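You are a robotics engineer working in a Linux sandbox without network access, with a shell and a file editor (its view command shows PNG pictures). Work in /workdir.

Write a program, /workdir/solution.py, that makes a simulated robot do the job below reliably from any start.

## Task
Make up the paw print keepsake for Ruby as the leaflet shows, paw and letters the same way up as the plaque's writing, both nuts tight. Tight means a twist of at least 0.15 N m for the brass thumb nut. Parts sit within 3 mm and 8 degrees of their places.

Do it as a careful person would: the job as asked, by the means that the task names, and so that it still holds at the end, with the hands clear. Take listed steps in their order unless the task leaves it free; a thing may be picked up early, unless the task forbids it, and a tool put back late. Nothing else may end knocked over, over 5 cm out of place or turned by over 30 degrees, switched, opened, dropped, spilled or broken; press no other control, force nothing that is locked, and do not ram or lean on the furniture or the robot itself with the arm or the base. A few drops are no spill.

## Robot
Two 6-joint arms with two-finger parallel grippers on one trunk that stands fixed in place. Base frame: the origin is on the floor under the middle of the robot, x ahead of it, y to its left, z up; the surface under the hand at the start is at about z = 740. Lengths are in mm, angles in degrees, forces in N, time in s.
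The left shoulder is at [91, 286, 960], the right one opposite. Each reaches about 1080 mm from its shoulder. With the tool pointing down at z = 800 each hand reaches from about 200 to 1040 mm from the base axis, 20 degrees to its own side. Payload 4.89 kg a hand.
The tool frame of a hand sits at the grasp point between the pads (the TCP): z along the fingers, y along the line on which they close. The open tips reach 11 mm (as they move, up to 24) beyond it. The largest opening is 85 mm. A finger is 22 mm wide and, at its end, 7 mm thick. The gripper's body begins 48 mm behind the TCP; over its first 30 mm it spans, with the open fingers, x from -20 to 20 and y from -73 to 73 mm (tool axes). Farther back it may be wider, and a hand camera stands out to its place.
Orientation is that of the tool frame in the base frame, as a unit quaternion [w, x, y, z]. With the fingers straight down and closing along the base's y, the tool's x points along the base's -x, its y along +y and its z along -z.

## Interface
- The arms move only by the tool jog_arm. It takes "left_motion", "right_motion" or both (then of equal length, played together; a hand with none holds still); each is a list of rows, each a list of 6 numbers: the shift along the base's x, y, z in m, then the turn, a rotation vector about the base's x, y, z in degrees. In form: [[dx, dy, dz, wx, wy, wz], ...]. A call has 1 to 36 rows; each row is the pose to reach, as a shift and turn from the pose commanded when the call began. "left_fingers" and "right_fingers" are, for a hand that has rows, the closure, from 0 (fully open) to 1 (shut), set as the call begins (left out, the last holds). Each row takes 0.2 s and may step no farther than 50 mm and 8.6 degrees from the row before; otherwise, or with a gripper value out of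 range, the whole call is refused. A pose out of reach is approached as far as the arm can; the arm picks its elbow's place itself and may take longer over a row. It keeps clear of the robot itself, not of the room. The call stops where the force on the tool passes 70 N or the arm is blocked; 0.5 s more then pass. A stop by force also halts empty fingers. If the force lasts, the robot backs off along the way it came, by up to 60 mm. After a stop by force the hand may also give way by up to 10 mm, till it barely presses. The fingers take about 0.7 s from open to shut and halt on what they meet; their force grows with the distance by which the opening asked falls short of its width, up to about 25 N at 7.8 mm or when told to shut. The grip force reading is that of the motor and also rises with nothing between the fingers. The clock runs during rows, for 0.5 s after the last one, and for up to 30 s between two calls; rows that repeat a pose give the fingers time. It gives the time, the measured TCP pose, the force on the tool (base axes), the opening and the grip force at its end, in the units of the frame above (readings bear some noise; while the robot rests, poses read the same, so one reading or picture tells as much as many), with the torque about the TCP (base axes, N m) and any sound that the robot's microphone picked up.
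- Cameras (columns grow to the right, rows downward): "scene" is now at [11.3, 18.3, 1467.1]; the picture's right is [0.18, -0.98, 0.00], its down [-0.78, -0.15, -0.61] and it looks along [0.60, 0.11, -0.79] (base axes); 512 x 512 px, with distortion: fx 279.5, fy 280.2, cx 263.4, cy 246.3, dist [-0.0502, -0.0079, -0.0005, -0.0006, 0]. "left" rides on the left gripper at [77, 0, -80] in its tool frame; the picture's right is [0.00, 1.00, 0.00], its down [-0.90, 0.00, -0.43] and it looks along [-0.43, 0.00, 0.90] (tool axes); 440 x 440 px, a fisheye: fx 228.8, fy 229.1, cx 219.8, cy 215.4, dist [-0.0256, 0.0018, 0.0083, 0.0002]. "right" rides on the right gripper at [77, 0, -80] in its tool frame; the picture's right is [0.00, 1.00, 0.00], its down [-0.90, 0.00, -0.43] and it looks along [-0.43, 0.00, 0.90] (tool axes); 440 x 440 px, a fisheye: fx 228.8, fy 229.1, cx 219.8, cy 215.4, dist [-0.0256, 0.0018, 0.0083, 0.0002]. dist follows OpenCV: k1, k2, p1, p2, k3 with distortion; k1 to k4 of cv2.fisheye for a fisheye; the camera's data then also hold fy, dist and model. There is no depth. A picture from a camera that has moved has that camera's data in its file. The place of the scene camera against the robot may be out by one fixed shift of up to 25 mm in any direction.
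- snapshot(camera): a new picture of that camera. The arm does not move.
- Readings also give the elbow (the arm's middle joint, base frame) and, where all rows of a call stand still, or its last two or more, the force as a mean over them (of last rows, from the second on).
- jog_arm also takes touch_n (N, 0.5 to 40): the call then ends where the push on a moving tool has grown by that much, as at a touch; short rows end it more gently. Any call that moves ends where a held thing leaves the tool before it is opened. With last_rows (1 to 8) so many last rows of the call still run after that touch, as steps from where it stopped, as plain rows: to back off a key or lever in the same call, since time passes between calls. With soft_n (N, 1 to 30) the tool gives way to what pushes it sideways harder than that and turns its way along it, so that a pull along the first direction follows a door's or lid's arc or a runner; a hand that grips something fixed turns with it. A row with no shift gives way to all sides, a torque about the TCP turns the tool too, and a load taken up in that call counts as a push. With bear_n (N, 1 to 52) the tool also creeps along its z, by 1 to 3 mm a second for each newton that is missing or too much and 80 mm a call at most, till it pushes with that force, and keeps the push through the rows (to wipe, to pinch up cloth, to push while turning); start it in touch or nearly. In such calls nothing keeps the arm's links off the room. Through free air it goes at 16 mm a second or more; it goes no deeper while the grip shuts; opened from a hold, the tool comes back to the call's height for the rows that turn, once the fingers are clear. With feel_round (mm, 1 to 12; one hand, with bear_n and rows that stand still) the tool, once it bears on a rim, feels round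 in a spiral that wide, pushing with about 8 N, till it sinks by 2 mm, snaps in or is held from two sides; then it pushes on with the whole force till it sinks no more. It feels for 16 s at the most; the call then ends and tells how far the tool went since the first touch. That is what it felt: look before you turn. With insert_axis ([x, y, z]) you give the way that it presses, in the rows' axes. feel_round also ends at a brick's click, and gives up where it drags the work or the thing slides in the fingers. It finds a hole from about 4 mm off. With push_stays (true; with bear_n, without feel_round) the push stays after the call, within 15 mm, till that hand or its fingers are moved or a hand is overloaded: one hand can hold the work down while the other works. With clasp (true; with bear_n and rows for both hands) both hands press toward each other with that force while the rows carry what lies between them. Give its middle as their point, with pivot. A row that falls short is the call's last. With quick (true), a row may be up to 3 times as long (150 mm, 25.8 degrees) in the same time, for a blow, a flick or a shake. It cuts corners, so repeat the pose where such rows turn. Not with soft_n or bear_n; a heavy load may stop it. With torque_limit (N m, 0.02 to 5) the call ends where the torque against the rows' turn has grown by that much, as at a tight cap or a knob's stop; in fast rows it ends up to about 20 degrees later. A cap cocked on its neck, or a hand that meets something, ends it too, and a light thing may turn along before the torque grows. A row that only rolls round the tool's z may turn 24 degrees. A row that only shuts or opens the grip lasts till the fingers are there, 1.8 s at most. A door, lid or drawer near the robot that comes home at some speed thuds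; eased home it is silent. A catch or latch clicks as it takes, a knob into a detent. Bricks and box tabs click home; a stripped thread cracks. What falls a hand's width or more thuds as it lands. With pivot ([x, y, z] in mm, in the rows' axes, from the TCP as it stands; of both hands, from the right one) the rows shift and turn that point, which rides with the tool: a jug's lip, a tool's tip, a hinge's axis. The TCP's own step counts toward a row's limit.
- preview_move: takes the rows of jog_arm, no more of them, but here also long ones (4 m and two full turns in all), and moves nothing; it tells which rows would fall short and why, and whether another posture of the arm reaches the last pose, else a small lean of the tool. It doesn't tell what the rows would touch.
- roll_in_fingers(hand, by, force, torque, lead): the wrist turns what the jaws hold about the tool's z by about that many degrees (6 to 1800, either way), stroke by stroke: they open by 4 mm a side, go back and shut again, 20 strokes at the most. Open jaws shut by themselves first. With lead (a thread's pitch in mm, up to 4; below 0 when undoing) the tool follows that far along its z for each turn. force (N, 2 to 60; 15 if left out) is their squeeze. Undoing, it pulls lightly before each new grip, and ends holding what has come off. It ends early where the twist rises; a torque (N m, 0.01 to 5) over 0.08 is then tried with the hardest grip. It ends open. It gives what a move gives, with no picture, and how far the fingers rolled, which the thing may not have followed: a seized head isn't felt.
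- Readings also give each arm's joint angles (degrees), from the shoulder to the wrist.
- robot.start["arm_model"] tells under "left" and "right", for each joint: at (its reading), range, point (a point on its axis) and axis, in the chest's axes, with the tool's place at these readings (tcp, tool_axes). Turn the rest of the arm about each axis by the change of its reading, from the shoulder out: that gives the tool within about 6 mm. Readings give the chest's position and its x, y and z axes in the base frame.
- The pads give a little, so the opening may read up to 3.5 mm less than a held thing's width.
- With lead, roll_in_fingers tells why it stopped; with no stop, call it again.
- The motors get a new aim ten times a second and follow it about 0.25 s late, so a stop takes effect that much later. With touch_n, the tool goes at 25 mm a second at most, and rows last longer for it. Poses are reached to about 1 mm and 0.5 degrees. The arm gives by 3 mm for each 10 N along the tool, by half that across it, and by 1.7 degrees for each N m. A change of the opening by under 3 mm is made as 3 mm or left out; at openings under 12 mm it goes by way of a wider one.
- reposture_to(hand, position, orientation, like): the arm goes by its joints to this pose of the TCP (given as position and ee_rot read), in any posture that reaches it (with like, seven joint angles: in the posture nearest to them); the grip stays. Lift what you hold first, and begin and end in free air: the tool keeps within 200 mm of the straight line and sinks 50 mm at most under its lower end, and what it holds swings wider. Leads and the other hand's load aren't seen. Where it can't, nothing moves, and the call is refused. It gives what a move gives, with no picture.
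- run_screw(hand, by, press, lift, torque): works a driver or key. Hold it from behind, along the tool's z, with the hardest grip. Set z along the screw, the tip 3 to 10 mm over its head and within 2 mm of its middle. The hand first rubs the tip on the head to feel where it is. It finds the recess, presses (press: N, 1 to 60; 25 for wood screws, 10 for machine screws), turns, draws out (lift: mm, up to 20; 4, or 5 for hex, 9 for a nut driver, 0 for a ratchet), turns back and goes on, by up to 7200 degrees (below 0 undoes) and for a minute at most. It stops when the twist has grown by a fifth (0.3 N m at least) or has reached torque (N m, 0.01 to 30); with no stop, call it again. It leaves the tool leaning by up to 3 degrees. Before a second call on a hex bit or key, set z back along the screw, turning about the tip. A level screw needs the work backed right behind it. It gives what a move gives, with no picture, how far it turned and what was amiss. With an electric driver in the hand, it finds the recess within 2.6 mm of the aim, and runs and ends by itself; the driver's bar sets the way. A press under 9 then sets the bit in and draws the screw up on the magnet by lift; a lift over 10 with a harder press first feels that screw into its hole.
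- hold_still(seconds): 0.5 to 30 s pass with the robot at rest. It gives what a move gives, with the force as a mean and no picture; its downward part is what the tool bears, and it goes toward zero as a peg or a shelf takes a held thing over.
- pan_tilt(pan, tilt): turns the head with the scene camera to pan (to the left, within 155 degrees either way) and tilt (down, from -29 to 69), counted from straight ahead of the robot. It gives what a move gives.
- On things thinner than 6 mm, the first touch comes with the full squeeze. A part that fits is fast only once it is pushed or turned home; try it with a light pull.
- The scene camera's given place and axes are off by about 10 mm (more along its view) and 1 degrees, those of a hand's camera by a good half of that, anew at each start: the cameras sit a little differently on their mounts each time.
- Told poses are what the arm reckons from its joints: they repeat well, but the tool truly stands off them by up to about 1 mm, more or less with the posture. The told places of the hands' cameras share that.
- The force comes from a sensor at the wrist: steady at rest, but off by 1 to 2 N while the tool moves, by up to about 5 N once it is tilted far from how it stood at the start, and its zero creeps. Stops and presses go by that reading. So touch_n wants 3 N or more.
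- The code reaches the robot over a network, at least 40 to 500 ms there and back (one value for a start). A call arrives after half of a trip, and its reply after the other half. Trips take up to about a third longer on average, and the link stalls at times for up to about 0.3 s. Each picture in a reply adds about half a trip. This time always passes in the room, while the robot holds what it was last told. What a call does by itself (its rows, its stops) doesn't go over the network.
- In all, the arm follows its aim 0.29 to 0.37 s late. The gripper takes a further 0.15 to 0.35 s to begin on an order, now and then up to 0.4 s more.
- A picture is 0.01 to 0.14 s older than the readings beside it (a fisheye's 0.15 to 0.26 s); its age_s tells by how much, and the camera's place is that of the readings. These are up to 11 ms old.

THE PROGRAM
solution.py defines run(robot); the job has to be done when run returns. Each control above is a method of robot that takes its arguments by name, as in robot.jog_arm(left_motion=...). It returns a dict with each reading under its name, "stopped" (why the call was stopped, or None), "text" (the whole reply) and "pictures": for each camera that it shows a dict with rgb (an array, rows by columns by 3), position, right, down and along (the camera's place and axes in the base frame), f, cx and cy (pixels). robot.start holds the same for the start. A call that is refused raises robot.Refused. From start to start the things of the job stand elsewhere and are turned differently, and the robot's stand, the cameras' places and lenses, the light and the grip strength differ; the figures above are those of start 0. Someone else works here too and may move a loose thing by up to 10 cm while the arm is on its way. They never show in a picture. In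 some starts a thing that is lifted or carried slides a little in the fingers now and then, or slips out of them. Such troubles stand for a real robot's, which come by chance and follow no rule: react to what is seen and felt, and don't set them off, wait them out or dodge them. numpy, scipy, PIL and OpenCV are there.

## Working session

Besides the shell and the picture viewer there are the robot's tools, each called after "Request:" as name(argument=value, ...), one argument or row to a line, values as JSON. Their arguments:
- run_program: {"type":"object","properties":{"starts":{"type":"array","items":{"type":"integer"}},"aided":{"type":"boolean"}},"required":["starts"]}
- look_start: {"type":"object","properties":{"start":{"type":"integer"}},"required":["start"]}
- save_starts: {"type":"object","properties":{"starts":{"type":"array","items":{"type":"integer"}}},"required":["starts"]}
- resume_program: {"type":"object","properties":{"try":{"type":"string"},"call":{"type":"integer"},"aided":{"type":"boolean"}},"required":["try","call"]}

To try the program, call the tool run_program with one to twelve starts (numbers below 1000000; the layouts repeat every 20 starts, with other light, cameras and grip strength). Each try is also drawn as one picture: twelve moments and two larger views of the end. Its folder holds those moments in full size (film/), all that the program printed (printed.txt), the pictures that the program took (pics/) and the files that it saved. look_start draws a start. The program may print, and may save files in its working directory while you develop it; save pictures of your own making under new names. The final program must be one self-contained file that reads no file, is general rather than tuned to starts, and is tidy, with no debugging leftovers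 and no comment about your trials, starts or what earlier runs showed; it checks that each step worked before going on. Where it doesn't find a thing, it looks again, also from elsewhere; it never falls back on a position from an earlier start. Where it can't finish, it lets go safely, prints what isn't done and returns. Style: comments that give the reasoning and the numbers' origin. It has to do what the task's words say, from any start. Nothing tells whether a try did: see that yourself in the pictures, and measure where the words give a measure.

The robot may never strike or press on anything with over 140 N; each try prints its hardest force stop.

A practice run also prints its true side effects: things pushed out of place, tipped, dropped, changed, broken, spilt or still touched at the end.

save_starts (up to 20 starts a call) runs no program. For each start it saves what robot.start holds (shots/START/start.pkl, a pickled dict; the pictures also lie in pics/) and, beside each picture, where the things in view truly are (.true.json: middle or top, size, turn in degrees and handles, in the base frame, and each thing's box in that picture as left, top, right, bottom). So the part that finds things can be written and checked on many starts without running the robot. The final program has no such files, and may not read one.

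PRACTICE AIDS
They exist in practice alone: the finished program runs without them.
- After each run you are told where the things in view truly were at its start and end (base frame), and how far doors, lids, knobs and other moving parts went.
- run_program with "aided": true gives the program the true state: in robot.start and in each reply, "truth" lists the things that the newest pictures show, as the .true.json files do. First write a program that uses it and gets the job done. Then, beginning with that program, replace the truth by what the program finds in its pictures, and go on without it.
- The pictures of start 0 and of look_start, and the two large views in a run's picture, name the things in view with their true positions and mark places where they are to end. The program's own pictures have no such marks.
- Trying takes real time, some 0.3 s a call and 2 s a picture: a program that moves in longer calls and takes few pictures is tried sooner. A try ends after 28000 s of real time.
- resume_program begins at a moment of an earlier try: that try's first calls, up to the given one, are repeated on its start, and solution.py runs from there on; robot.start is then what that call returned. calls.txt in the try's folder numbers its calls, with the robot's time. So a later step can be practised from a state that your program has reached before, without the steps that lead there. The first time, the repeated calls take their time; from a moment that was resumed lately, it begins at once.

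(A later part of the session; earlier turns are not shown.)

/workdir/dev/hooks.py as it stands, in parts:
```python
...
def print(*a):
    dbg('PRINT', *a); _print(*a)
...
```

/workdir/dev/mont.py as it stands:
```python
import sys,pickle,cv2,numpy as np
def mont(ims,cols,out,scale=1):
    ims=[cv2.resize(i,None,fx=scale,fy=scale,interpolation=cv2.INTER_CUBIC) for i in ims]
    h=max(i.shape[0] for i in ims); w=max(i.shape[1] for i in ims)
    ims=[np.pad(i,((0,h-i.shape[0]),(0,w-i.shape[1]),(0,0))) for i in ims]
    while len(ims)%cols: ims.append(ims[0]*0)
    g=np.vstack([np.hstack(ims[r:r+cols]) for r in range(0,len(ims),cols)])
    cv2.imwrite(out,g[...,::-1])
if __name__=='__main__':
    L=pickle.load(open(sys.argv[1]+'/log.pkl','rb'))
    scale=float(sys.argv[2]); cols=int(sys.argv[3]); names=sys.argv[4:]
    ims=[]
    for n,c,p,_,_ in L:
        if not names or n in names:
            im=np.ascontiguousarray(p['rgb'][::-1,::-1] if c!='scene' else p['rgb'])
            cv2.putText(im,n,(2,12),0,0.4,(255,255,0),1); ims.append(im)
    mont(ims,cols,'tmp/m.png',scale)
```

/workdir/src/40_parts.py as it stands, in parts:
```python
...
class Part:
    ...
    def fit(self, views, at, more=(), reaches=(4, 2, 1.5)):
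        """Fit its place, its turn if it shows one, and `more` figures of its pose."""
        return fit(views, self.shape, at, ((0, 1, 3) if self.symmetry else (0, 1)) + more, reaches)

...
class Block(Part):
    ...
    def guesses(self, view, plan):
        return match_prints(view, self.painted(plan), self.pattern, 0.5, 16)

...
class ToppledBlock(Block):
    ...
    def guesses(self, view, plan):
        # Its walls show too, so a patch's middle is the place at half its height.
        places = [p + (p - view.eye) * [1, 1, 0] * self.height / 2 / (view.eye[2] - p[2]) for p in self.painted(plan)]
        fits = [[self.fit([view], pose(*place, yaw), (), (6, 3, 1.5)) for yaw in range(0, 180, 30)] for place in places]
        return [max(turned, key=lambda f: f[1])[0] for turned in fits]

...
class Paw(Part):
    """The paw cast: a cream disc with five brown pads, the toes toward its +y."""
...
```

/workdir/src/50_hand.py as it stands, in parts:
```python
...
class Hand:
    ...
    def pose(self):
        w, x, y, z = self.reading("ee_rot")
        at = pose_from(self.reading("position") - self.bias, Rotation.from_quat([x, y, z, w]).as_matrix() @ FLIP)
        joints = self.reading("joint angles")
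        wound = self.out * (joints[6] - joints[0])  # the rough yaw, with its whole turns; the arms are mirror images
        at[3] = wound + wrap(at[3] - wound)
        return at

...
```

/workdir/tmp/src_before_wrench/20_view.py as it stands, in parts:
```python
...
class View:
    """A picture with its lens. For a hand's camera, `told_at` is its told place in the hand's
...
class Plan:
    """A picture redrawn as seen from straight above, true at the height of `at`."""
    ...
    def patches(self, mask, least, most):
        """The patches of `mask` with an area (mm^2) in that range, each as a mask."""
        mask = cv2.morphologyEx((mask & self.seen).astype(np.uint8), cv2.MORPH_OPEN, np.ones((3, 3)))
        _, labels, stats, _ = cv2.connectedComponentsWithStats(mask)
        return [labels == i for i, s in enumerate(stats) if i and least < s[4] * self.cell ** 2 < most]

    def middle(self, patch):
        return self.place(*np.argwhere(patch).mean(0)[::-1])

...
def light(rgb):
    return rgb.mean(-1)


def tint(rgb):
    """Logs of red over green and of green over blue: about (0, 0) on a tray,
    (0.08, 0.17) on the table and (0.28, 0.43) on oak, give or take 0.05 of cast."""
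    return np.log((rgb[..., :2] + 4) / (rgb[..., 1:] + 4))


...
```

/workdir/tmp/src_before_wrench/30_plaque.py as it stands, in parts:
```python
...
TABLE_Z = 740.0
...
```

View /workdir/runs/050_start7295/pics/054_left.png

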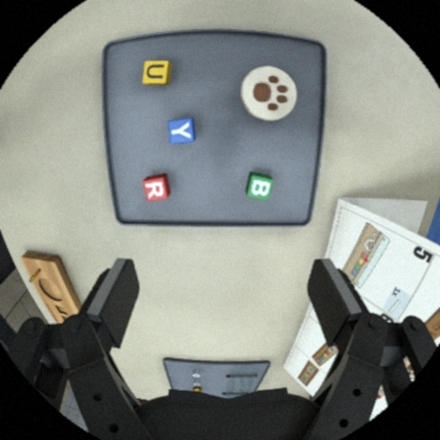

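```bash
cd /workdir; cat runs/050_start7295/pics/054_left.json; cat src/60_job.py
```

```text
{"position": [859.0, 404.5, 993.7], "right": [1.0, 0.0052, 0.001], "down": [0.0042, -0.9039, 0.4277], "along": [0.0031, -0.4277, -0.9039], "f": 228.8, "cx": 219.8, "cy": 215.4, "fy": 229.1, "dist": [-0.0256, 0.0018, 0.0083, 0.0002], "model": "fisheye", "age_s": 0.179}

# ---------------------------------------------------------------------------
# The job
# ---------------------------------------------------------------------------

CARRY = STUD_HEIGHT + 8  # a carried part's foot above the plaque: just over studs and nuts
TIGHT, MARGIN = 0.15, 0.04  # N m: the twist asked for, and four times the sensor's noise
STROKES = 32  # a nut has about 30 degrees to go once it bears, and gains a degree or more a stroke
TRIES = 16  # standing up a part that lies on its head takes five


class Job:
    def __init__(self, robot):
        self.robot = robot
        self.left, self.right = Hand(robot, "left"), Hand(robot, "right")
        self.plaque = self.work_spot = None
        self.trays = {}  # the corners of each hand's tray
        self.seated = []  # each part that is in its seat, with its pose in the plaque's frame
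        self.home = None  # where the part in hand is to be set down if it can't be seated
        self.left_at = None  # where a part has just left the hand
        self.turned = False  # whether the last toppled part was only turned round
        self.attempt = self.crowded = 0  # tries at this step; grips in a row that found no room

    def run(self):
        """The leaflet's steps in its order. The left tray has the paw and the letters."""
        self.insist(self.left, self.survey)
        self.insist(self.left, self.bring_plaque)
        for part in [Paw()] + [Block(letter) for letter in "RUBY"]:
            self.insist(self.left, self.install, part, POCKET_X[part.key])
        self.park(self.left)
        self.insist(self.right, self.calibrate)
        for part, x in [(Spacer(), x) for x in STUD_X] + [(Pane(), 0.0)] + [(Nut(), x) for x in STUD_X]:
            self.insist(self.right, self.install, part, x)
        if self.insist(self.right, self.tighten, self.left) < TIGHT:
            raise Trouble("a thumb nut has not shown that it is tight")

    def insist(self, hand, step, *details):
        """Do a step; after a trouble, let go and begin it anew."""
        for self.attempt in range(TRIES):
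            try:
                return step(hand, *details)
            except Trouble as trouble:
                print(f"Try {self.attempt + 1} of {TRIES}: {trouble}.")
                self.let_go(self.left)
                self.let_go(self.right)
        raise Trouble(f"{TRIES} tries at one step failed")

    def park(self, hand):
        """Out of the head camera's view and the other hand's way."""
        hand.rise(CLEAR_Z + 40)
        hand.go(pose(450, 560 * hand.out, 1020))

    # -- The table ----------------------------------------------------------

    def survey(self, hand):
        """Find the plaque and the trays with the head camera."""
        self.park(self.left)
        self.park(self.right)
        for pan, tilt in np.roll([(5, 42), (20, 48), (-10, 48), (5, 32), (5, 55)], -self.attempt, 0).tolist():
            self.robot.pan_tilt(pan=pan, tilt=tilt)
            view = View(self.robot.snapshot(camera="scene")["pictures"]["scene"])
            self.plaque, (trays, table) = spot_plaque(view, (750, 0), (450, 750)), spot_trays(view)
            if self.plaque is not None and len(trays) == 2:
                break
        else:
            raise Trouble("the plaque and its two trays are not to be seen")
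        # The head camera may be out by several cm; the plaque, seen by hand, tells by how much.
        rough = self.plaque
        self.find_plaque(hand)
        shift = self.plaque[:3] - rough[:3]
        self.trays = {self.left: trays[0] + shift, self.right: trays[1] + shift}
        # The work spot is between the trays' fronts, and so near the robot's middle that each
        # hand reaches the far stud with 80 mm to spare. The plaque needs 143 mm to turn in.
        y = np.clip(np.mean([tray[:, 1].mean() for tray in self.trays.values()]), -70, 70)
        tray_front = min(tray[:, 0].min() for tray in self.trays.values())
        table_front = np.percentile((table + shift)[np.abs(table[:, 1] - y) < 150, 0], 1)
        self.work_spot = pose(max(tray_front - 160, table_front + 70), y, PLAQUE_Z, -90)
        dbg('survey', rough, self.plaque, self.work_spot, tray_front, table_front)  # dev

    # -- The plaque ---------------------------------------------------------

    def on_plaque(self, x, z, yaw=0.0):
        return compose(self.plaque, pose(x, 0, z, yaw))

    def find_plaque(self, hand):
        """Look for the plaque from high up, round where it last was."""
        for dx, dy, z in ((0, 0, 930), (-80, 0, 1000), (0, 120, 1000), (0, -120, 1000)):
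            hand.travel(hand.within_reach(pose(self.plaque[0] + 20 + dx, self.plaque[1] + dy, z)))
            view = hand.look()
            at = spot_plaque(view, view.eye, (320, 320))
            if at is not None:
                at, share = fit([view], plaque_outline, at, (0, 1, 2, 3), (12, 6, 3, 1.5))
                dbg('find_plaque', at, share)  # dev
                at = way_up(view, at) if share > 0.4 else None
            if at is not None:
                self.plaque = pose(*at[:2], PLAQUE_Z, wrap(at[3]))
                return
        raise Trouble("the plaque is not to be seen")

    def calibrate(self, hand):
        """Fix the hand camera's true mount and the plaque's pose, both to about 0.2 mm."""
        self.find_plaque(hand)
        views, strays = [], []
        for dx, yaw, lean in ((-20, -hand.yaw, 0), (-20, 0, 0), (-40, 0, 20), (-20, hand.yaw, 0)):
            hand.travel(hand.within_reach(pose(self.plaque[0] + dx, self.plaque[1], 860, yaw, lean)))
            views.append(hand.look())
            strays.append(to_own(raised(views[-1].hand, -hand.lift), hand.reading("position")))
        mount, at, share = calibrate(views, self.plaque, plaque_shape(self.seated))
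        dbg('calibrate', mount, at, share)  # dev
        if share < 0.6:
            raise Trouble("the views of the plaque disagree")
        self.plaque = raised(at, PLAQUE_Z - at[2])
        hand.mount, hand.lift = mount, hand.lift + PLAQUE_Z - at[2]
        # A camera may be told some mm off its nominal place in the hand. The position reading shows
        # that; its own error of 1 mm cancels between the first view and the last, half a turn apart.
        hand.camera_at = hand.camera_at - (strays[0] + strays[-1]) / 2
        dbg('frame', hand.camera_at - CAMERA_AT, hand.lift)  # dev

    def track_plaque(self, view, in_the_way):
        """Bring the plaque's pose up to date; False if it is no longer there. The parts
        that may hide some of it come as pairs with their poses."""
        shape = plaque_shape(self.seated, [(part, compose(inverse(self.plaque), at)) for part, at in in_the_way])
        at, share = fit_long(view, shape, self.plaque, (0, 1, 3), (6, 3, 1.5))
        dbg('track', (at - self.plaque)[[0, 1, 3]], share)  # dev
        if share < 0.5:
            return False
        self.plaque = at
        return True

    def come_over(self, hand, goal, clear=CLEAR_Z, step=40.0):
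        """Go to goal(), a pose that depends on the plaque's, and look. If someone has
        moved the plaque, find it again and follow it."""
        for _ in range(3):
            hand.travel(goal(), clear, step)
            view = hand.look()
            if self.track_plaque(view, [(hand.part, compose(view.hand, hand.held))] if hand.holds else []):
                return view
            self.find_plaque(hand)
        raise Trouble("the plaque is not where it was seen")

    def at_work_spot(self):
        return apart(self.plaque, self.work_spot) < 30 and abs(wrap(self.plaque[3] - self.work_spot[3])) < 10

    def bring_plaque(self, hand):
        """Slide the plaque to the work spot, where both hands reach all of it. It is too
        wide for the jaws, so they pinch the wall between a letter's pocket and its edge."""
        self.calibrate(hand)
        if self.at_work_spot():
            return
        wall, middle = PLAQUE_HALF[1] - SQUARE_HALF, (PLAQUE_HALF[1] + SQUARE_HALF) / 2
        depth = tip_reach(wall) - 5  # the TCP above the plaque, with the tips 5 mm in
        grips = [pose(POCKET_X[c], middle * side, depth, yaw) for c in "RUBY" for side in (1, -1) for yaw in (0, 180)]
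        grips = [g for g in grips if abs(compose(self.plaque, g)[3]) < 135]
        grips.sort(key=lambda g: abs(compose(self.plaque, g)[3] - compose(self.work_spot, g)[3]) + abs(g[0]))
        grip = next((g for g in np.roll(grips, -self.attempt, 0) if hand.reaches(raised(compose(self.plaque, g), 50))), None)
        if grip is None:
            raise Trouble("the plaque is out of reach")
        hand.set_gap(wall + 10)
        self.come_over(hand, lambda: raised(compose(self.plaque, grip), 50))
        start = compose(self.plaque, grip)
        hand.move(raised(start, 10), 20)
        if hand.lower(start[2]) > 1.5:
            raise Trouble("the fingers did not get into the plaque's pocket")
        hand.set_gap(0)
        if abs(hand.gap - wall + 1) > 3:
            raise Trouble("the fingers missed the plaque's wall")
        # First straight out from between the trays, then round.
        pulled = start + pose(self.work_spot[0] - self.plaque[0], 0, 0)
        self.plaque = self.work_spot.copy()
        hand.move(pulled, 20)
        hand.move(compose(self.work_spot, grip), 20)
        self.let_go(hand)
        self.calibrate(hand)
        if not self.at_work_spot():
            raise Trouble("the plaque is not at the work spot")

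    # -- Taking a part ------------------------------------------------------

    def loose(self, view, part):
        """Sightings of a kind of part, in the tray, on the table or on the plaque, but
        for those of what is in its seat."""
        def unseated(at):
            ray = unit(at[:3] - view.eye)
            return all(np.linalg.norm(np.cross(ray, to_base(self.plaque, seat[:3]) - view.eye)) > other.width / 2 + 2
                       for other, seat in self.seated if other.key != "pane")

        for base, height in [(TABLE_Z, h) for h in part.floors] + [(PLAQUE_Z, h) for h in part.perches]:
            found = [at for at in part.sightings(view, view.eye, 220, base + height) if unseated(at)
                     and np.all(np.abs(to_own(self.plaque, at[:3])[:2]) < PLAQUE_HALF) == (base == PLAQUE_Z)]
            if found:
                break
        return found

    def find(self, hand, part):
        """A loose part, upright or toppled, and its rough pose. The hand looks where one has
        just left it, then over its tray, then between there and the plaque, then all round."""
        tray = self.trays[hand].mean(0)
        places = [tray, (tray + self.plaque[:3]) / 2, self.plaque[:3], self.lay_by(hand, part)[:3]]
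        places += [tray + d for d in ((-130, 0, 0), (0, -130, 0), (0, 130, 0), (100, 0, 0))]
        left_at, self.left_at = self.left_at, None
        for place in places if left_at is None else [left_at] + places:
            place = place + ((0, 0, 0), (-35, 20, 0), (10, -25, 0))[self.attempt % 3]  # lamps glare elsewhere
            # The camera stands 77 mm behind the TCP and sees a little more ahead than behind.
            hand.travel(hand.within_reach(pose(place[0], place[1] - 55 * hand.out, 915, hand.yaw)))
            if hand.gap < 80:
                hand.set_gap(85)
            view, toppled = hand.look(), part.toppled()
            found = [(part, at) for at in self.loose(view, part)]
            if toppled and (left_at is not None or not found):
                found += [(toppled, at) for at in self.loose(view, toppled) if all(apart(at, f[1]) > 15 for f in found)]
            dbg('find', part.key, [(type(k).__name__, f[:4]) for k, f in found])  # dev
            if found and left_at is not None:
                return min(found, key=lambda f: apart(f[1], left_at))
            if found:
                return found[self.attempt % len(found)]
        raise Trouble(f"the {part.name} is not to be seen")

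    def lay_by(self, hand, part):
        """A small part's pose on the bare table beyond the plaque's end, where the fingers have
        room all round. Each try has its own spot, as its twin may still lie on the last one."""
        return self.work_spot + pose(0, (240 + 45 * (self.attempt % 3)) * hand.out, TABLE_Z + part.height - PLAQUE_Z)

    def grip_on(self, part, at, yaw, lean=0.0, aside=0.0):
        """The hand's pose that takes a part. A leaning finger's corner is its lowest point."""
        foot = to_base(at, [0, 0, -part.height / 2]) - [0, 0, part.height / 2]  # were it level
        tips = to_base(pose(*foot, yaw), [-aside, 0, part.grip_z + 11 * np.sin(np.radians(lean))])
        return compose(pose(*tips, yaw, lean), pose(0, 0, tip_reach(part.width)))

    def choose_grip(self, hand, part, at):
        """A yaw, a lean and an aside with which the hand reaches the part. On a tilted part
        the jaws close along a level line. Where they found no room, they try the next way."""
        turns = sorted(part.turns, key=lambda turn: round(5 * abs(axes(compose(at, pose(0, 0, 0, turn)))[2, 1])))
        ways = [(yaw, aside) for aside, turn in np.roll(list(product(part.asides, turns)), -self.crowded, 0)
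                for yaw in sorted(wrap(at[3] + turn + np.array([0, 180])), key=lambda yaw: abs(yaw - hand.yaw))]
        # With room to spare if can be, so that the arm is not at full stretch.
        for spare, lean, (yaw, aside) in product((8, 0), (0, 12, 24), ways):
            if abs(yaw) < 135 and hand.reaches(self.grip_on(part, at, yaw, lean, aside) + pose(spare, 0, 45)):
                return yaw, lean, aside
        raise Trouble(f"the {part.name} is out of reach")

    def take(self, hand, part, grip):
        """Feel down to the pose `grip` and shut the fingers on the part."""
        hand.set_gap(part.width + 12)
        hand.travel(raised(grip, 35))
        self.crowded += 1
        if hand.lower(grip[2]) > 1.5:
            raise Trouble(f"the fingers met something beside the {part.name}")
        hand.set_gap(0)
        hand.part = part
        if not hand.holds:
            raise Trouble(f"the fingers missed the {part.name}")
        self.crowded = 0

    def pick(self, hand, wanted):
        """Take a part, and see how it lies in the fingers."""
        part, rough = self.find(hand, wanted)
        rough = pose(*rough[:4])
        if not part.symmetry:
            rough[3] = hand.yaw
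        yaw, lean, aside = self.choose_grip(hand, part, rough)
        hand.travel(hand.within_reach(pose(*to_base(pose(*rough[:3], yaw), [77, 0, 0])[:2], CLEAR_Z, yaw)))
        views = [hand.look()]
        hand.travel(raised(self.grip_on(part, rough, yaw, lean, aside), 35))
        at, share = part.locate(views + [hand.look()], rough)
        dbg('located', part.key, at, share, yaw, lean, aside)  # dev
        if share < part.fair:
            raise Trouble(f"the {part.name} is not where it was seen")
        yaw += wrap(at[3] - rough[3])
        if tilt(at) > 5:
            yaw, lean, aside = self.choose_grip(hand, part, at)
        grip = self.grip_on(part, at, yaw, lean, aside)
        self.take(hand, part, grip)
        level = pose(*to_base(at, [0, 0, -part.height / 2]), at[3]) + pose(0, 0, part.height / 2)
        hand.held = compose(inverse(grip), level if part.symmetry else pose(*level[:3], yaw))
        if part is not wanted:
            self.home = self.upright(hand, lean)
            raise Trouble(f"the {part.name} lies on its side")
        # A nut does not show its tilt, so after a trouble it is taken only from where it was set down.
        doubtful = isinstance(part, Nut) and self.attempt > 0 and apart(at, self.home) > 20
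        self.home = at if isinstance(part, Pane) else self.lay_by(hand, part)
        if abs(compose(self.home, inverse(hand.held))[3]) > 135:
            self.home[3] += 180
        # Between its neighbours on the plaque there is room for the fingers one way only.
        awkward = tilt(at) > 5 or abs(wrap(hand.held[3], 180)) > 10 or lean or aside
        if doubtful or awkward and not isinstance(part, Pane):
            raise Trouble(f"the {part.name} has to be set down for a better grip")
        view = hand.look()
        at, share = part.fit([view], compose(view.hand, hand.held))
        dbg('gripped', (at - level)[[0, 1, 3]], share, compose(inverse(view.hand), at), hand.gap)  # dev
        if share < part.fair:
            raise Trouble(f"the {part.name} does not show in the fingers")
        hand.held = compose(inverse(view.hand), at)

    def upright(self, hand, lean):
        """Where to set down the toppled part in the hand. The wrist tips over by 60 degrees, away from
        the plaque, which brings up the wall that faces the camera; past 45 the part falls on by itself.
        If that is the wrong wall, it is first only turned round. If both are, it lies on its head."""
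        view = hand.look()
        self.turned = not (self.turned or hand.part.faces_camera(view, compose(view.hand, hand.held)))
        at = compose(pose(0, 0, 0, -hand.yaw, lean if self.turned else lean - 60), hand.held)
        return pose(*self.lay_by(hand, hand.part)[:3], *at[3:]) - pose(0, 0, 8)  # the touch ends the way down

    def let_go(self, hand):
        """Leave the hand empty, open and clear. A part in it is set down at its home."""
        if hand.holds:
            back, high = compose(self.home, inverse(hand.held)), self.carrying(hand)
            with suppress(Trouble):  # even then it is set down, not dropped
                hand.travel(raised(back, high - back[2]), high, 25)
            if hand.holds:
                hand.lower(back[2] - 1)
        if hand.part is not None:
            hand.part, self.left_at = None, hand.aim[:3]
        if hand.gap < 70:
            hand.set_gap(hand.gap + 12)
        hand.rise(CLEAR_Z)

    # -- Seating a part -----------------------------------------------------

    def placing(self, hand, x, foot):
        """The hand's pose that holds its part at that x on the plaque, the foot that far above it."""
        def turned(turn):
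            return compose(self.on_plaque(x, foot + hand.part.height, turn), inverse(hand.held))

        if not hand.part.symmetry:
            return turned(180 if x < 0 else 0)  # the camera over the plaque, which it has to follow
        turns = (0,) if hand.part.symmetry == 360 else (0, 180)
        return min(map(turned, turns), key=lambda p: abs(p[3] - hand.yaw))

    def carrying(self, hand):
        """The hand's height for carrying its part."""
        return self.placing(hand, 0, CARRY + hand.part.droop)[2]

    def hover(self, hand, x, foot):
        """Carry the part there, and allow for how it has slid in the fingers."""
        part = hand.part
        for higher in (0, 12):  # its edges may happen to fall on others in one picture
            view = self.come_over(hand, lambda: self.placing(hand, x, foot + higher), self.carrying(hand), 25)
            if not hand.holds:
                raise Trouble(f"the {part.name} slipped out")
            before = compose(view.hand, hand.held)
            now = part.follow(view, before)
            dbg('hover', None if now is None else compose(inverse(before), now), hand.gap)  # dev
            if now is not None:
                break
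        if now is None:
            raise Trouble(f"the {part.name} does not show in the fingers")
        if not isinstance(part, Pane):
            if apart(now, before) < part.blur and abs(now[3] - before[3]) < 1.5:
                return
            # A small part shows where it lies, but not how far off. It slides by its weight,
            # so it is taken to be where that line of sight passes below its old place.
            now[:3] = view.eye + (now[:3] - view.eye) * apart(before, view.eye) / apart(now, view.eye)
            in_grip = to_own(view.hand, now[:3])[2] + tip_reach(part.width)
            dbg('slid', now - before, in_grip)  # dev
            if now[2] > before[2] + part.blur or in_grip < 3.5:
                raise Trouble(f"the {part.name} slid too far in the fingers")
        hand.held = compose(inverse(view.hand), now)

    def gauge_nut(self, hand, x):
        """Brass mirrors too much to show its height well, and the slanted view turns that
        into an error sideways. So the nut touches the pane beside the stud, then is seen anew."""
        beside = x - np.sign(x) * 28
        self.hover(hand, beside, CARRY)
        hand.move(self.placing(hand, beside, PANE_TOP + 6), 10)
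        short = hand.lower(self.placing(hand, beside, PANE_TOP - 6)[2]) - 6
        if abs(short) > 4.5:
            raise Trouble("the thumb nut did not meet the pane as it should")
        hand.held[2] -= short
        hand.rise(self.placing(hand, beside, CARRY)[2])
        view = hand.look()
        at, share = hand.part.fit([view], compose(view.hand, hand.held), (), (6, 3, 1.5))
        dbg('gauge', short, compose(inverse(view.hand), at) - hand.held, share)  # dev
        hand.held = compose(inverse(view.hand), at)

    def insert(self, hand, x):
        """Lower the held part into its seat; False if it stays out."""
        part = hand.part
        self.hover(hand, x, part.entry + 8)
        hand.settle(self.placing(hand, x, part.entry + 2), to_base(hand.held, [[g, 0, -part.height] for g in part.guides]))
        z = self.placing(hand, x, part.rest)[2]
        hand.lower(z - 1)
        dbg('lowered', hand.pose - self.placing(hand, x, part.rest), hand.reading('force'))  # dev
        # A stud can catch a part twice: on its tip, and on a step 11 mm further down. The pane
        # may hang on one step and yet let the hand come down, so it is always felt home.
        for run in range(2):
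            if hand.pose[2] - z > part.sink or isinstance(part, Pane) and run == 0:
                hand.feel()
                dbg('felt', hand.pose - self.placing(hand, x, part.rest), hand.reading('force'))  # dev
        return hand.pose[2] - z < part.sink

    def install(self, hand, part, x):
        """Take a part and put it in its seat, at that x on the plaque."""
        self.pick(hand, part)
        if isinstance(part, Nut):
            self.gauge_nut(hand, x)
        elif not isinstance(part, Spacer):
            self.hover(hand, x, CARRY + part.droop)
        if not any(self.insert(hand, x) for _ in range(3)):
            raise Trouble(f"the {part.name} does not go into its seat")
        hand.part = None
        if isinstance(part, Nut):
            self.run_down(hand, part)
        hand.set_gap(part.width + 12)
        hand.rise(hand.aim[2] + 40)
        self.inspect(hand, part, pose(x, 0, (PANE_TOP if isinstance(part, Nut) else part.rest) + part.height))

    def inspect(self, hand, part, seat):
        """See that a part lies in its seat. Glare or an edge behind it may spoil a view, so there are three."""
        start, ends = hand.aim, [[g, 0, 0] for g in part.guides]
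        for back in (0, 30, -30):
            hand.move(compose(start, pose(-back, 0, abs(back) / 2)))
            view = hand.look()
            if not self.track_plaque(view, [(part, compose(self.plaque, seat))]):
                view = self.come_over(hand, lambda: self.on_plaque(seat[0], 100, 180 if seat[0] < 0 else 0))
            at = part.follow(view, compose(self.plaque, seat))
            at = None if at is None else compose(inverse(self.plaque), at)
            dbg('seated', part.key, None if at is None else at - seat)  # dev
            if at is not None and np.abs(to_base(at, ends) - to_base(seat, ends)).max() < 2.5 and abs(at[3]) < 4:
                self.seated.append((part, at))
                return
        raise Trouble(f"the {part.name} does not show in its seat")

    # -- The nuts -----------------------------------------------------------

    def run_down(self, hand, nut):
        """Spin a nut down till it bears on the pane, six turns and 6 mm away. The twist is
        kept well under the 0.17 N m at which the loose plaque would turn along."""
        # Half a turn catches the thread. Then the fingers take the flats' whole height, as from
        # higher up they would slip over the dome; two turns bring their tips to 2 mm off the pane.
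        low = pose(*compose(hand.pose, hand.held)[:2], PLAQUE_Z + PANE_TOP + 4 + tip_reach(nut.width), hand.aim[3])
        hand.screw(hand.aim, 180, 0.1)
        for _ in range(6):
            hand.set_gap(nut.width + 15)
            if hand.screw(low, 720, 0.1):
                return hand.move(low)
        raise Trouble("the thumb nut does not draw tight")

    def reach_round(self, hand, nut, at):
        """Bring the open fingers down on both sides of a nut, and give the hand's pose."""
        grip = self.grip_on(nut, at, hand.yaw + 20)
        hand.set_gap(nut.width + 16)
        hand.travel(raised(grip, 35), CLEAR_Z + 40)
        now = nut.follow(hand.look(), at)
        dbg('nut', None if now is None else (now - at)[:2])  # dev
        if now is None or apart(now, at) > 2.5:
            raise Trouble("the thumb nut is not where it was seen")
        hand.move(raised(grip, 14), 20)
        if hand.lower(grip[2]) > 1.5:
            raise Trouble("the fingers did not get round the thumb nut")
        return grip

    def tighten(self, first, second):
        """Tighten the nuts, each by the hand on its side, and give the lesser twist that they held.
        The other hand's fingers stand close round the other nut and so keep the plaque from turning."""
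        nut, places, turns = Nut(), {}, [(first, second), (second, first)]
        # Each hand sees the plaque for itself, as the two arms' figures differ by a mm or two.
        for hand, other in turns:
            self.park(other)
            self.come_over(hand, lambda: self.on_plaque(0, 100, hand.yaw + 90))
            places[hand] = self.on_plaque(-STUD_X[1] * hand.out, PANE_TOP + nut.height)
        grips = {hand: self.reach_round(hand, nut, places[hand]) for hand in (second, first)}
        # One nut may ease the other and a reading may err, so they take turns till each has held
        # three times. A weak grip slips round the nut, which gains a degree or two a stroke;
        # as such a grip can't hold the whole margin, that shrinks with each stroke that slips.
        slipped, held = dict.fromkeys(grips, 0), dict.fromkeys(grips, 0.0)
        for hand, other in turns * 3:
            other.set_gap(nut.width + 4)
            hand.set_gap(nut.width + 16)
            while slipped[hand] <= STROKES:
                goal = TIGHT + MARGIN * (1 - slipped[hand] / STROKES)
                twist = hand.wrench(grips[hand], nut.width, goal)
                held[hand] = max(held[hand], twist)
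                if twist >= goal:
                    break
                slipped[hand] += 1
        for hand in grips:
            print(f"The {hand.side} nut held {held[hand]:.2f} N m at rest; {slipped[hand]} strokes slipped.")
        return min(held.values())


def run(robot):
    job = Job(robot)
    try:
        job.run()
        print("The keepsake is made up and both nuts are tight.")
    except Trouble as trouble:
        print(f"Not finished: {trouble}.")
    for hand in (job.left, job.right):
        job.let_go(hand)
        job.park(hand)
```

```bash
cd /workdir; cat > dev/p7295.py <<'E'
from lib import *
def load(f):
    j=json.load(open(f.replace('.png','.json'))); j['rgb']=cv2.imread(f)[...,::-1].copy(); return j
fs=sorted(glob.glob('runs/050_start7295/pics/*_left.png'),key=lambda f:int(os.path.basename(f).split('_')[0]))
fs=[f for f in fs if int(os.path.basename(f).split('_')[0])>=54][:10]
paw=Paw()
for f in fs:
    v=View(load(f),None,85)
    plan=Plan(v,pose(*v.eye[:2],TABLE_Z+4+17),(220,220),1.0)
    colour=tint(cv2.GaussianBlur(plan.rgb,(0,0),0.8))
    brown=(colour[...,0]>0.3)&(colour[...,1]>0.1)&(colour[...,1]<0.65)
    ps=plan.patches(brown,20,3000)
    print(f,[(plan.middle(p)[:2].round(),int(p.sum())) for p in ps])
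    g=paw.guesses(v,plan); print('  guesses',g,[paw.fit([v],at,paw.tilts,(6,4,3,1.5))[1] for at in g])
    near=(np.hypot(plan.x+v.eye[0]-905,plan.y+v.eye[1]-420)<22)&plan.seen
    if near.any():
        L=light(plan.rgb); dark=near&(L<np.percentile(L[near],25))
        print('  pad tint',np.percentile(colour[dark],[10,50,90],axis=0).T, 'table', np.median(colour[plan.seen&(L>np.percentile(L[plan.seen],70))],0))
E
python3 dev/p7295.py
```

```text
runs/050_start7295/pics/054_left.png []
  guesses [] []
  pad tint [[0.1  0.24 0.28]
 [0.12 0.21 0.25]] table [-0.02  0.08]
runs/050_start7295/pics/056_left.png []
  guesses [] []
runs/050_start7295/pics/059_left.png [(array([ 346., -126.]), 29), (array([ 337., -120.]), 29), (array([ 351., -109.]), 135), (array([ 365., -108.]), 31), (array([358., -83.]), 183), (array([377., -86.]), 40), (array([336., -81.]), 112), (array([388., -86.]), 36), (array([398., -84.]), 39), (array([377., -74.]), 24), (array([355., -68.]), 45), (array([388., -70.]), 61), (array([365., -69.]), 23), (array([395., -45.]), 647), (array([433., -64.]), 74), (array([372., -63.]), 33), (array([340., -42.]), 168), (array([351., -43.]), 28), (array([410., -11.]), 813), (array([430., -37.]), 27), (array([361., -26.]), 88), (array([377., -24.]), 30), (array([348., -19.]), 157), (array([421., -14.]), 33), (array([347.,  -5.]), 93), (array([382.,  -6.]), 36), (array([374.,  -2.]), 50), (array([333.,   0.]), 36), (array([428.,   3.]), 45), (array([438.,   5.]), 45), (array([351.,   8.]), 33), (array([388.,  11.]), 54), (array([366.,  26.]), 122), (array([335., 101.]), 29), (array([351., 112.]), 52), (array([361., 112.]), 21), (array([369., 128.]), 119), (array([350., 123.]), 32), (array([380., 130.]), 84), (array([345., 137.]), 250), (array([394., 158.]), 1451), (array([416.,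 134.]), 45), (array([441., 135.]), 29), (array([383., 143.]), 40), (array([425., 149.]), 28), (array([350., 161.]), 78), (array([410., 183.]), 389), (array([347., 169.]), 40), (array([361., 170.]), 75), (array([337., 180.]), 73), (array([372., 177.]), 31), (array([382., 217.]), 1853), (array([368., 185.]), 62), (array([429., 183.]), 21), (array([421., 186.]), 32), (array([382., 191.]), 55), (array([435., 190.]), 46), (array([333., 197.]), 48), (array([425., 196.]), 103), (array([410., 198.]), 29), (array([390., 202.]), 49), (array([416., 211.]), 175), (array([438., 218.]), 138), (array([441., 211.]), 30), (array([439., 233.]), 26)]
  guesses [] []
runs/050_start7295/pics/061_left.png [(array([343., 122.]), 30), (array([343., 140.]), 302), (array([380., 142.]), 51), (array([369., 142.]), 39), (array([398., 163.]), 580), (array([364., 158.]), 199), (array([343., 165.]), 46), (array([384., 176.]), 100), (array([361., 174.]), 22), (array([370., 184.]), 78), (array([436., 185.]), 47), (array([404., 191.]), 71), (array([418., 190.]), 97), (array([388., 193.]), 178), (array([353., 266.]), 25), (array([350., 279.]), 55), (array([333., 283.]), 27), (array([354., 292.]), 26), (array([343., 294.]), 51), (array([373., 299.]), 26), (array([340., 308.]), 180), (array([371., 307.]), 47), (array([354., 306.]), 33), (array([394., 314.]), 61), (array([364., 320.]), 139), (array([408., 315.]), 44), (array([408., 328.]), 471), (array([341., 323.]), 58), (array([383., 327.]), 21), (array([371., 336.]), 95), (array([385., 336.]), 60), (array([350., 348.]), 138), (array([397., 379.]), 1740), (array([379., 346.]), 53), (array([423., 347.]), 51), (array([369., 350.]), 50), (array([344., 368.]), 78), (array([435., 367.]), 44), (array([357., 371.]), 114), (array([426., 380.]), 30), (array([348.,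 381.]), 32), (array([345., 389.]), 136), (array([390., 389.]), 46), (array([347., 406.]), 185), (array([424., 397.]), 21), (array([382., 411.]), 170), (array([419., 413.]), 144), (array([353., 422.]), 136), (array([439., 419.]), 115), (array([367., 425.]), 152), (array([394., 418.]), 21), (array([345., 421.]), 26), (array([403., 440.]), 1360), (array([334., 437.]), 147), (array([432., 435.]), 56), (array([344., 441.]), 41), (array([363., 454.]), 239), (array([431., 465.]), 292), (array([352., 458.]), 53), (array([393., 462.]), 133), (array([407., 474.]), 155), (array([380., 471.]), 22)]
  guesses [] []
runs/050_start7295/pics/064_left.png []
  guesses [] []
  pad tint [[-0.03  0.19  0.29]
 [ 0.03  0.18  0.24]] table [-0.02  0.08]
runs/050_start7295/pics/066_left.png []
  guesses [] []
  pad tint [[-0.05 -0.04 -0.02]
 [-0.01  0.01  0.04]] table [-0.02  0.08]
runs/050_start7295/pics/069_left.png []
  guesses [] []
  pad tint [[0.13 0.24 0.29]
 [0.14 0.2  0.24]] table [-0.02  0.08]
runs/050_start7295/pics/071_left.png []
  guesses [] []
  pad tint [[0.13 0.25 0.29]
 [0.14 0.22 0.25]] table [-0.02  0.08]
runs/050_start7295/pics/073_left.png []
  guesses [] []
  pad tint [[0.12 0.24 0.28]
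 [0.13 0.21 0.24]] table [-0.02  0.08]
runs/050_start7295/pics/076_left.png []
  guesses [] []
```

```bash
cd /workdir; ls runs/050_start7295 runs/049* | head -60; ls runs | wc -l; ls runs | awk -F_ '{print $1}' | uniq -c | tr '\n' ' '; ls shots | wc -l; ls shots | tr '\n' ' '; ls dev; nproc
```

```text
runs/049_start345:
calls.txt
dbg.txt
film
film.png
log.pkl
pics
printed.txt
solution.py

runs/049_start348:
calls.txt
dbg.txt
film
film.png
log.pkl
pics
printed.txt
solution.py

runs/049_start349:
calls.txt
dbg.txt
film
film.png
log.pkl
pics
printed.txt
solution.py

runs/049_start353:
calls.txt
dbg.txt
film
film.png
log.pkl
pics
printed.txt
solution.py

runs/049_start401:
calls.txt
dbg.txt
film
film.png
log.pkl
pics
printed.txt
solution.py

runs/049_start402:
calls.txt
dbg.txt
film
film.png
log.pkl
pics
printed.txt
solution.py

143
      1 002       1 003       1 004       1 005       1 006       1 007       1 008       1 009       1 010       1 011       1 012      12 013       4 014       2 015       1 016       1 017       4 018       1 019       6 020       1 021       6 022       1 023       1 024       1 025       1 026       1 027       1 028       1 029      12 030       6 034       1 035       4 036      12 037       4 038      12 039       1 040       3 041       6 042       1 043       1 044       1 045       1 046       1 047       1 048       8 049      12 050 80
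0 1 10 11 12 13 14 15 16 17 18 19 2 3 4 5 5000 5001 5002 5003 5004 5005 5006 5007 5008 5009 5010 5011 5012 5013 5014 5015 5016 5017 5018 5019 5020 5021 5022 5023 5024 5025 5026 5027 5028 5029 5030 5031 5032 5033 5034 5035 5036 5037 5038 5039 5040 5041 5042 5043 5044 5045 5046 5047 5048 5049 5050 5051 5052 5053 5054 5055 5056 5057 5058 5059 6 7 8 9 base.py
bias.py
build.sh
cam.py
drop.py
e1.py
e10.py
e11.py
e12.py
e13.py
e14.py
e15.py
e2.py
e3.py
e4.py
e5.py
e6.py
e7.py
e8.py
e9.py
ed.py
exp_a.py
exp_bare.py
exp_lib.py
exp_twist.py
exp_twist2.py
hooks.py
lib.py
mkstate.py
mock_tight.py
mont.py
mounts.py
nasty.py
nasty2.py
nutend.py
nutyaw.py
p7295.py
pics.py
reach.py
rest.py
sum.sh
t1.py
t10.py
t11.py
t12.py
t13.py
t14.py
t15.py
t16.py
t17.py
t18.py
t19.py
t2.py
t20.py
t21.py
t22.py
t23.py
t24.py
t25.py
t26.py
t27.py
t28.py
t29.py
t3.py
t30.py
t31.py
t32.py
t33.py
t34.py
t349.py
t35.py
t36.py
t37.py
t4.py
t5.py
t6.py
t7.py
t8.py
t9.py
t_cal.py
t_drop.py
t_drop2.py
t_drop3.py
t_loc.py
t_pane.py
t_pane2.py
t_pane3.py
t_scene.py
t_scene2.py
t_scene3.py
t_slide.py
t_slide2.py
t_track.py
tbias.py
watch.py
2
```

```bash
cd /workdir; cat src/30_plaque.py; cat src/10_geometry.py
```

```text
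# ---------------------------------------------------------------------------
# The plaque. Sizes are in mm, measured in calibrated hand-camera pictures.
# ---------------------------------------------------------------------------

TABLE_Z = 740.0
PLAQUE_HALF, PLAQUE_Z = (135.0, 48.0), TABLE_Z + 20
POCKET_DEPTH, ROUND_RADIUS, SQUARE_HALF = 7.0, 28.6, 12.55  # 0.6 mm of play a side
POCKET_X = {"paw": -66.0, "R": -12.0, "U": 19.0, "B": 50.0, "Y": 81.0}
STUD_X, STUD_HEIGHT = (-114.5, 114.5), 33.0
TRAY_HALVES = ((145.0, 120.0), (120.0, 110.0))


def shade(rgb):
    """Brightness against that at the start of each line."""
    return light(rgb) / light(rgb[:, :4]).mean(1, keepdims=True)


def oakness(rgb):
    """Linear in the colours, so that blur does not shift the edge: 0 on the table."""
    return (rgb[..., 0] - 1.3 * rgb[..., 2]) / light(rgb).mean(1, keepdims=True)


def plaque_outline(eye):
    """The plaque's skyline. Its edge is rounded by 1.5 mm, which draws a slanted skyline inward."""
    points, normals = rectangle(*PLAQUE_HALF, 4, 7)
    slope = facing(eye, points, normals)
    inset = 1.5 * (1 - np.hypot(1, slope) - slope)
    return [Edges(points - inset[:, None] * normals, normals, oakness, 0.03).only(slope < 0)]


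def pocket_rim(eye, key):
    points, normals = (ring(ROUND_RADIUS, x=POCKET_X[key]) if key == "paw"
                       else rectangle(SQUARE_HALF, SQUARE_HALF, 2.7, 3, x=POCKET_X[key]))
    slope = facing(eye, points, -normals)
    # A wall seen edge-on is a hairline whose two sides run together.
    return Edges(points, -normals, shade, 0.04).only((slope > 0.25) | (slope < -0.05))


def plaque_shape(seated, held=()):
    """The plaque's skyline, its empty pockets and the prints of what is in the others,
    less what the parts hide. Parts come as pairs with their poses in the plaque's frame."""
    filled = [(part, at) for part, at in seated if part.key in POCKET_X]

    def shape(eye):
        groups = plaque_outline(eye)
        groups += [pocket_rim(eye, key) for key in POCKET_X if all(part.key != key for part, _ in filled)]
        for part, at in filled:
            groups += [edges.moved(at) for edges in part.shape(to_own(at, eye))]
        for part, at in [*seated, *held]:
            groups = [edges.only(~part.hides(to_own(at, eye), to_own(at, edges.points))) for edges in groups]
        return groups
    return shape


def calibrate(views, at, shape):
    """How a hand camera truly sits, from views of the plaque at several turns of
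    the wrist. Gives the mount, the plaque's pose and a share as fit() does."""
    # The told place is good to about 5 mm and 0.5 degrees; the table to about 1 mm.
    spread = np.array([10, 10, 20, 1, 1, 1])
    values = np.r_[np.zeros(6), at[:4]]

    def errors(values, traces):
        for view in views:
            view.set_mount(values[:6])
        return [misses(view, pose(*values[6:]), traced) for view, (traced, _) in zip(views, traces)]

    def total(values, traces, firm):
        doubts = np.r_[values[:6] / spread, values[8] - at[2]]
        return np.concatenate(errors(values, traces) + [doubts * firm])

    for reach in (16, 10, 5, 3, 1.5, 1.5):
        # Only the leaning view fixes the height and the roll. Till the pockets
        # count, it could slide along the plaque, so those two are held.
        rough = reach > 3
        errors(values, [])
        traces = [trace_all(view, pose(*values[6:]), plaque_outline if rough else shape, reach) for view in views]
        firm = np.where([0, 0, 0, 0, 0, rough, rough], 30, 1)
        values = least_squares(total, values, args=(traces, firm), loss="soft_l1", f_scale=0.4).x
    errors(values, [])
    return values[:6], pose(*values[6:]), worst_share(views, pose(*values[6:]), traces)


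def spot_plaque(view, around, half):
    """The plaque's rough pose, or None. Oak is warmer than the table, by about 0.45,
    and brighter than the floor."""
    plan = Plan(view, pose(*around[:2], PLAQUE_Z), half, 4)
    grey, colour = plan.against_table()
    oak = (colour.sum(-1) > 0.2) & (colour[..., 1] > 0.08) & (grey > 0.3)

    def score(along, across):
        # Parts and pane may hide the middle, so only the ledges beside them must be oak.
        inside = (np.abs(along) < PLAQUE_HALF[0]) & (np.abs(across) < PLAQUE_HALF[1])
        return (plan.total(oak, inside) - plan.total(~oak, inside & (np.abs(across) > 34))) / inside.sum()

    return next(iter(plan.peaks(145, score, 0.15)), None)


def way_up(view, at):
    """`at` or its half turn, whichever has the writing on the ledge below the
    letters (x from -20 to 89, y from -42 to -33); None if that doesn't show."""
    poses, ink = [at, at + pose(0, 0, 0, 180)], []
    for candidate in poses:
        plan = Plan(view, compose(candidate, pose(34.5, -37.5, 0)), (54, 3), 0.5)
        if plan.seen.mean() < 0.3:
            return None
        # The letters' strokes run across the ledge, the wood's grain along it.
        profile = np.log(light(plan.rgb)).mean(0)
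        ink.append(np.mean(np.abs(profile - ndimage.gaussian_filter1d(profile, 8))[plan.seen.all(0)]))
    return poses[int(np.argmax(ink))] if max(ink) > 2 * min(ink) else None


def spot_trays(view):
    """The corners of the trays that show in a head-camera picture, the left one
    first; and points all over the bare table."""
    plan = Plan(view, pose(750, 0, TABLE_Z), (450, 750), 5)  # all that the hands can reach
    points = to_base(plan.at, np.dstack([plan.x, plan.y, 0 * plan.x]))
    grey, colour = plan.against_table()
    table = plan.seen & (np.abs(colour).max(-1) < 0.07) & (grey > 0.55)
    # A tray is about half as bright as the table, and less warm. Unlike a shadow, it has
    # sharp edges all round. Floor, cloth, oak and the grippers differ in colour.
    level = np.clip(np.log(grey) + colour.sum(-1), -1, 0)
    level[(colour.sum(-1) > 0.1) | (colour[..., 0] < -0.35) | (grey < 0.25)] = 0
    trays = []
    for half in TRAY_HALVES:
        def score(along, across):
            x, y = np.abs(along) - half[0], np.abs(across) - half[1]
            sides = [(x, (y < -12) & (sign * along > 0)) for sign in (1, -1)]
            sides += [(y, (x < -12) & (sign * across > 0)) for sign in (1, -1)]
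            bands = [np.sign(beyond) * (side & (np.abs(np.abs(beyond) - 22) < 10)) for beyond, side in sides]
            return np.min([2 * plan.total(level, band) / np.abs(band).sum() for band in bands], 0)

        for at in plan.peaks(210, score, 0.15)[:1]:
            trays.append(to_base(at, [[x * half[0], y * half[1], 0] for x in (-1, 1) for y in (-1, 1)]))
            level[np.all(np.abs(to_own(at, points)[..., :2]) < half, -1)] = 0
    return sorted(trays, key=lambda t: -t[:, 1].mean()), points[table]
"""Make up Ruby's paw print keepsake in the leaflet's order: the paw cast, the letters
R, U, B and Y, two spacers, the pane, and two thumb nuts drawn tight.

The head camera finds the plaque and the two trays. The left hand slides the plaque to
where both hands reach it and fills its pockets; the right hand does the studs. The seats
leave about half a millimetre of play, less than the cameras' given places are good for, so
each hand first calibrates its camera on the plaque. From then on, part and plaque are seen
in one picture, by fitting their known edges to it. Every grip, carry and seating is
checked. After a trouble the hand sets down what it holds and the step begins anew.
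"""

from contextlib import suppress
from itertools import product

import cv2
import numpy as np
from scipy import ndimage
from scipy.optimize import least_squares
from scipy.spatial.transform import Rotation


# ---------------------------------------------------------------------------
# Poses. A pose is [x, y, z, yaw, lean, roll] in mm and degrees. A thing's own
# frame has its origin in the middle of its top face, x along its writing and z
# up. A hand's own frame has its origin at the TCP, x the way its camera looks
# and z up along the wrist; lean swings the fingertips toward that x.
# ---------------------------------------------------------------------------

FLIP = np.diag([-1.0, 1.0, -1.0])  # between the tool's axes and a hand's own


def pose(x, y, z, yaw=0.0, lean=0.0, roll=0.0):
    return np.array([x, y, z, yaw, lean, roll], float)


def axes(p):
    return Rotation.from_euler("ZYX", [p[3], -p[4], p[5]], degrees=True).as_matrix()


def pose_from(position, matrix):
    yaw, pitch, roll = Rotation.from_matrix(matrix).as_euler("ZYX", degrees=True)
    return pose(*position, yaw, -pitch, roll)


def to_base(p, points):
    return p[:3] + np.asarray(points, float) @ axes(p).T


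def to_own(p, points):
    return (np.asarray(points, float) - p[:3]) @ axes(p)


def compose(a, b):
    return pose_from(to_base(a, b[:3]), axes(a) @ axes(b))


def inverse(p):
    return pose_from(to_own(p, np.zeros(3)), axes(p).T)


def raised(p, dz):
    return p + pose(0, 0, dz)


def tilt(p):
    return np.degrees(np.arccos(min(axes(p)[2, 2], 1)))


def wrap(angle, period=360.0):
    return (angle + period / 2) % period - period / 2


def apart(a, b):
    """Level distance between two places."""
    return float(np.hypot(a[0] - b[0], a[1] - b[1]))


def unit(v):
    return v / np.maximum(np.linalg.norm(v, axis=-1, keepdims=True), 1e-9)


def tip_reach(gap):
    """How far the fingertips stand beyond the TCP. They swing on 57 mm links:
    11 mm when open and 24 mm when shut, as the robot's data say."""
    return np.sqrt(57.0 ** 2 - (gap / 2 - 6) ** 2) - 32.4


class Trouble(Exception):
    """A step did not work out; the text says which."""
```

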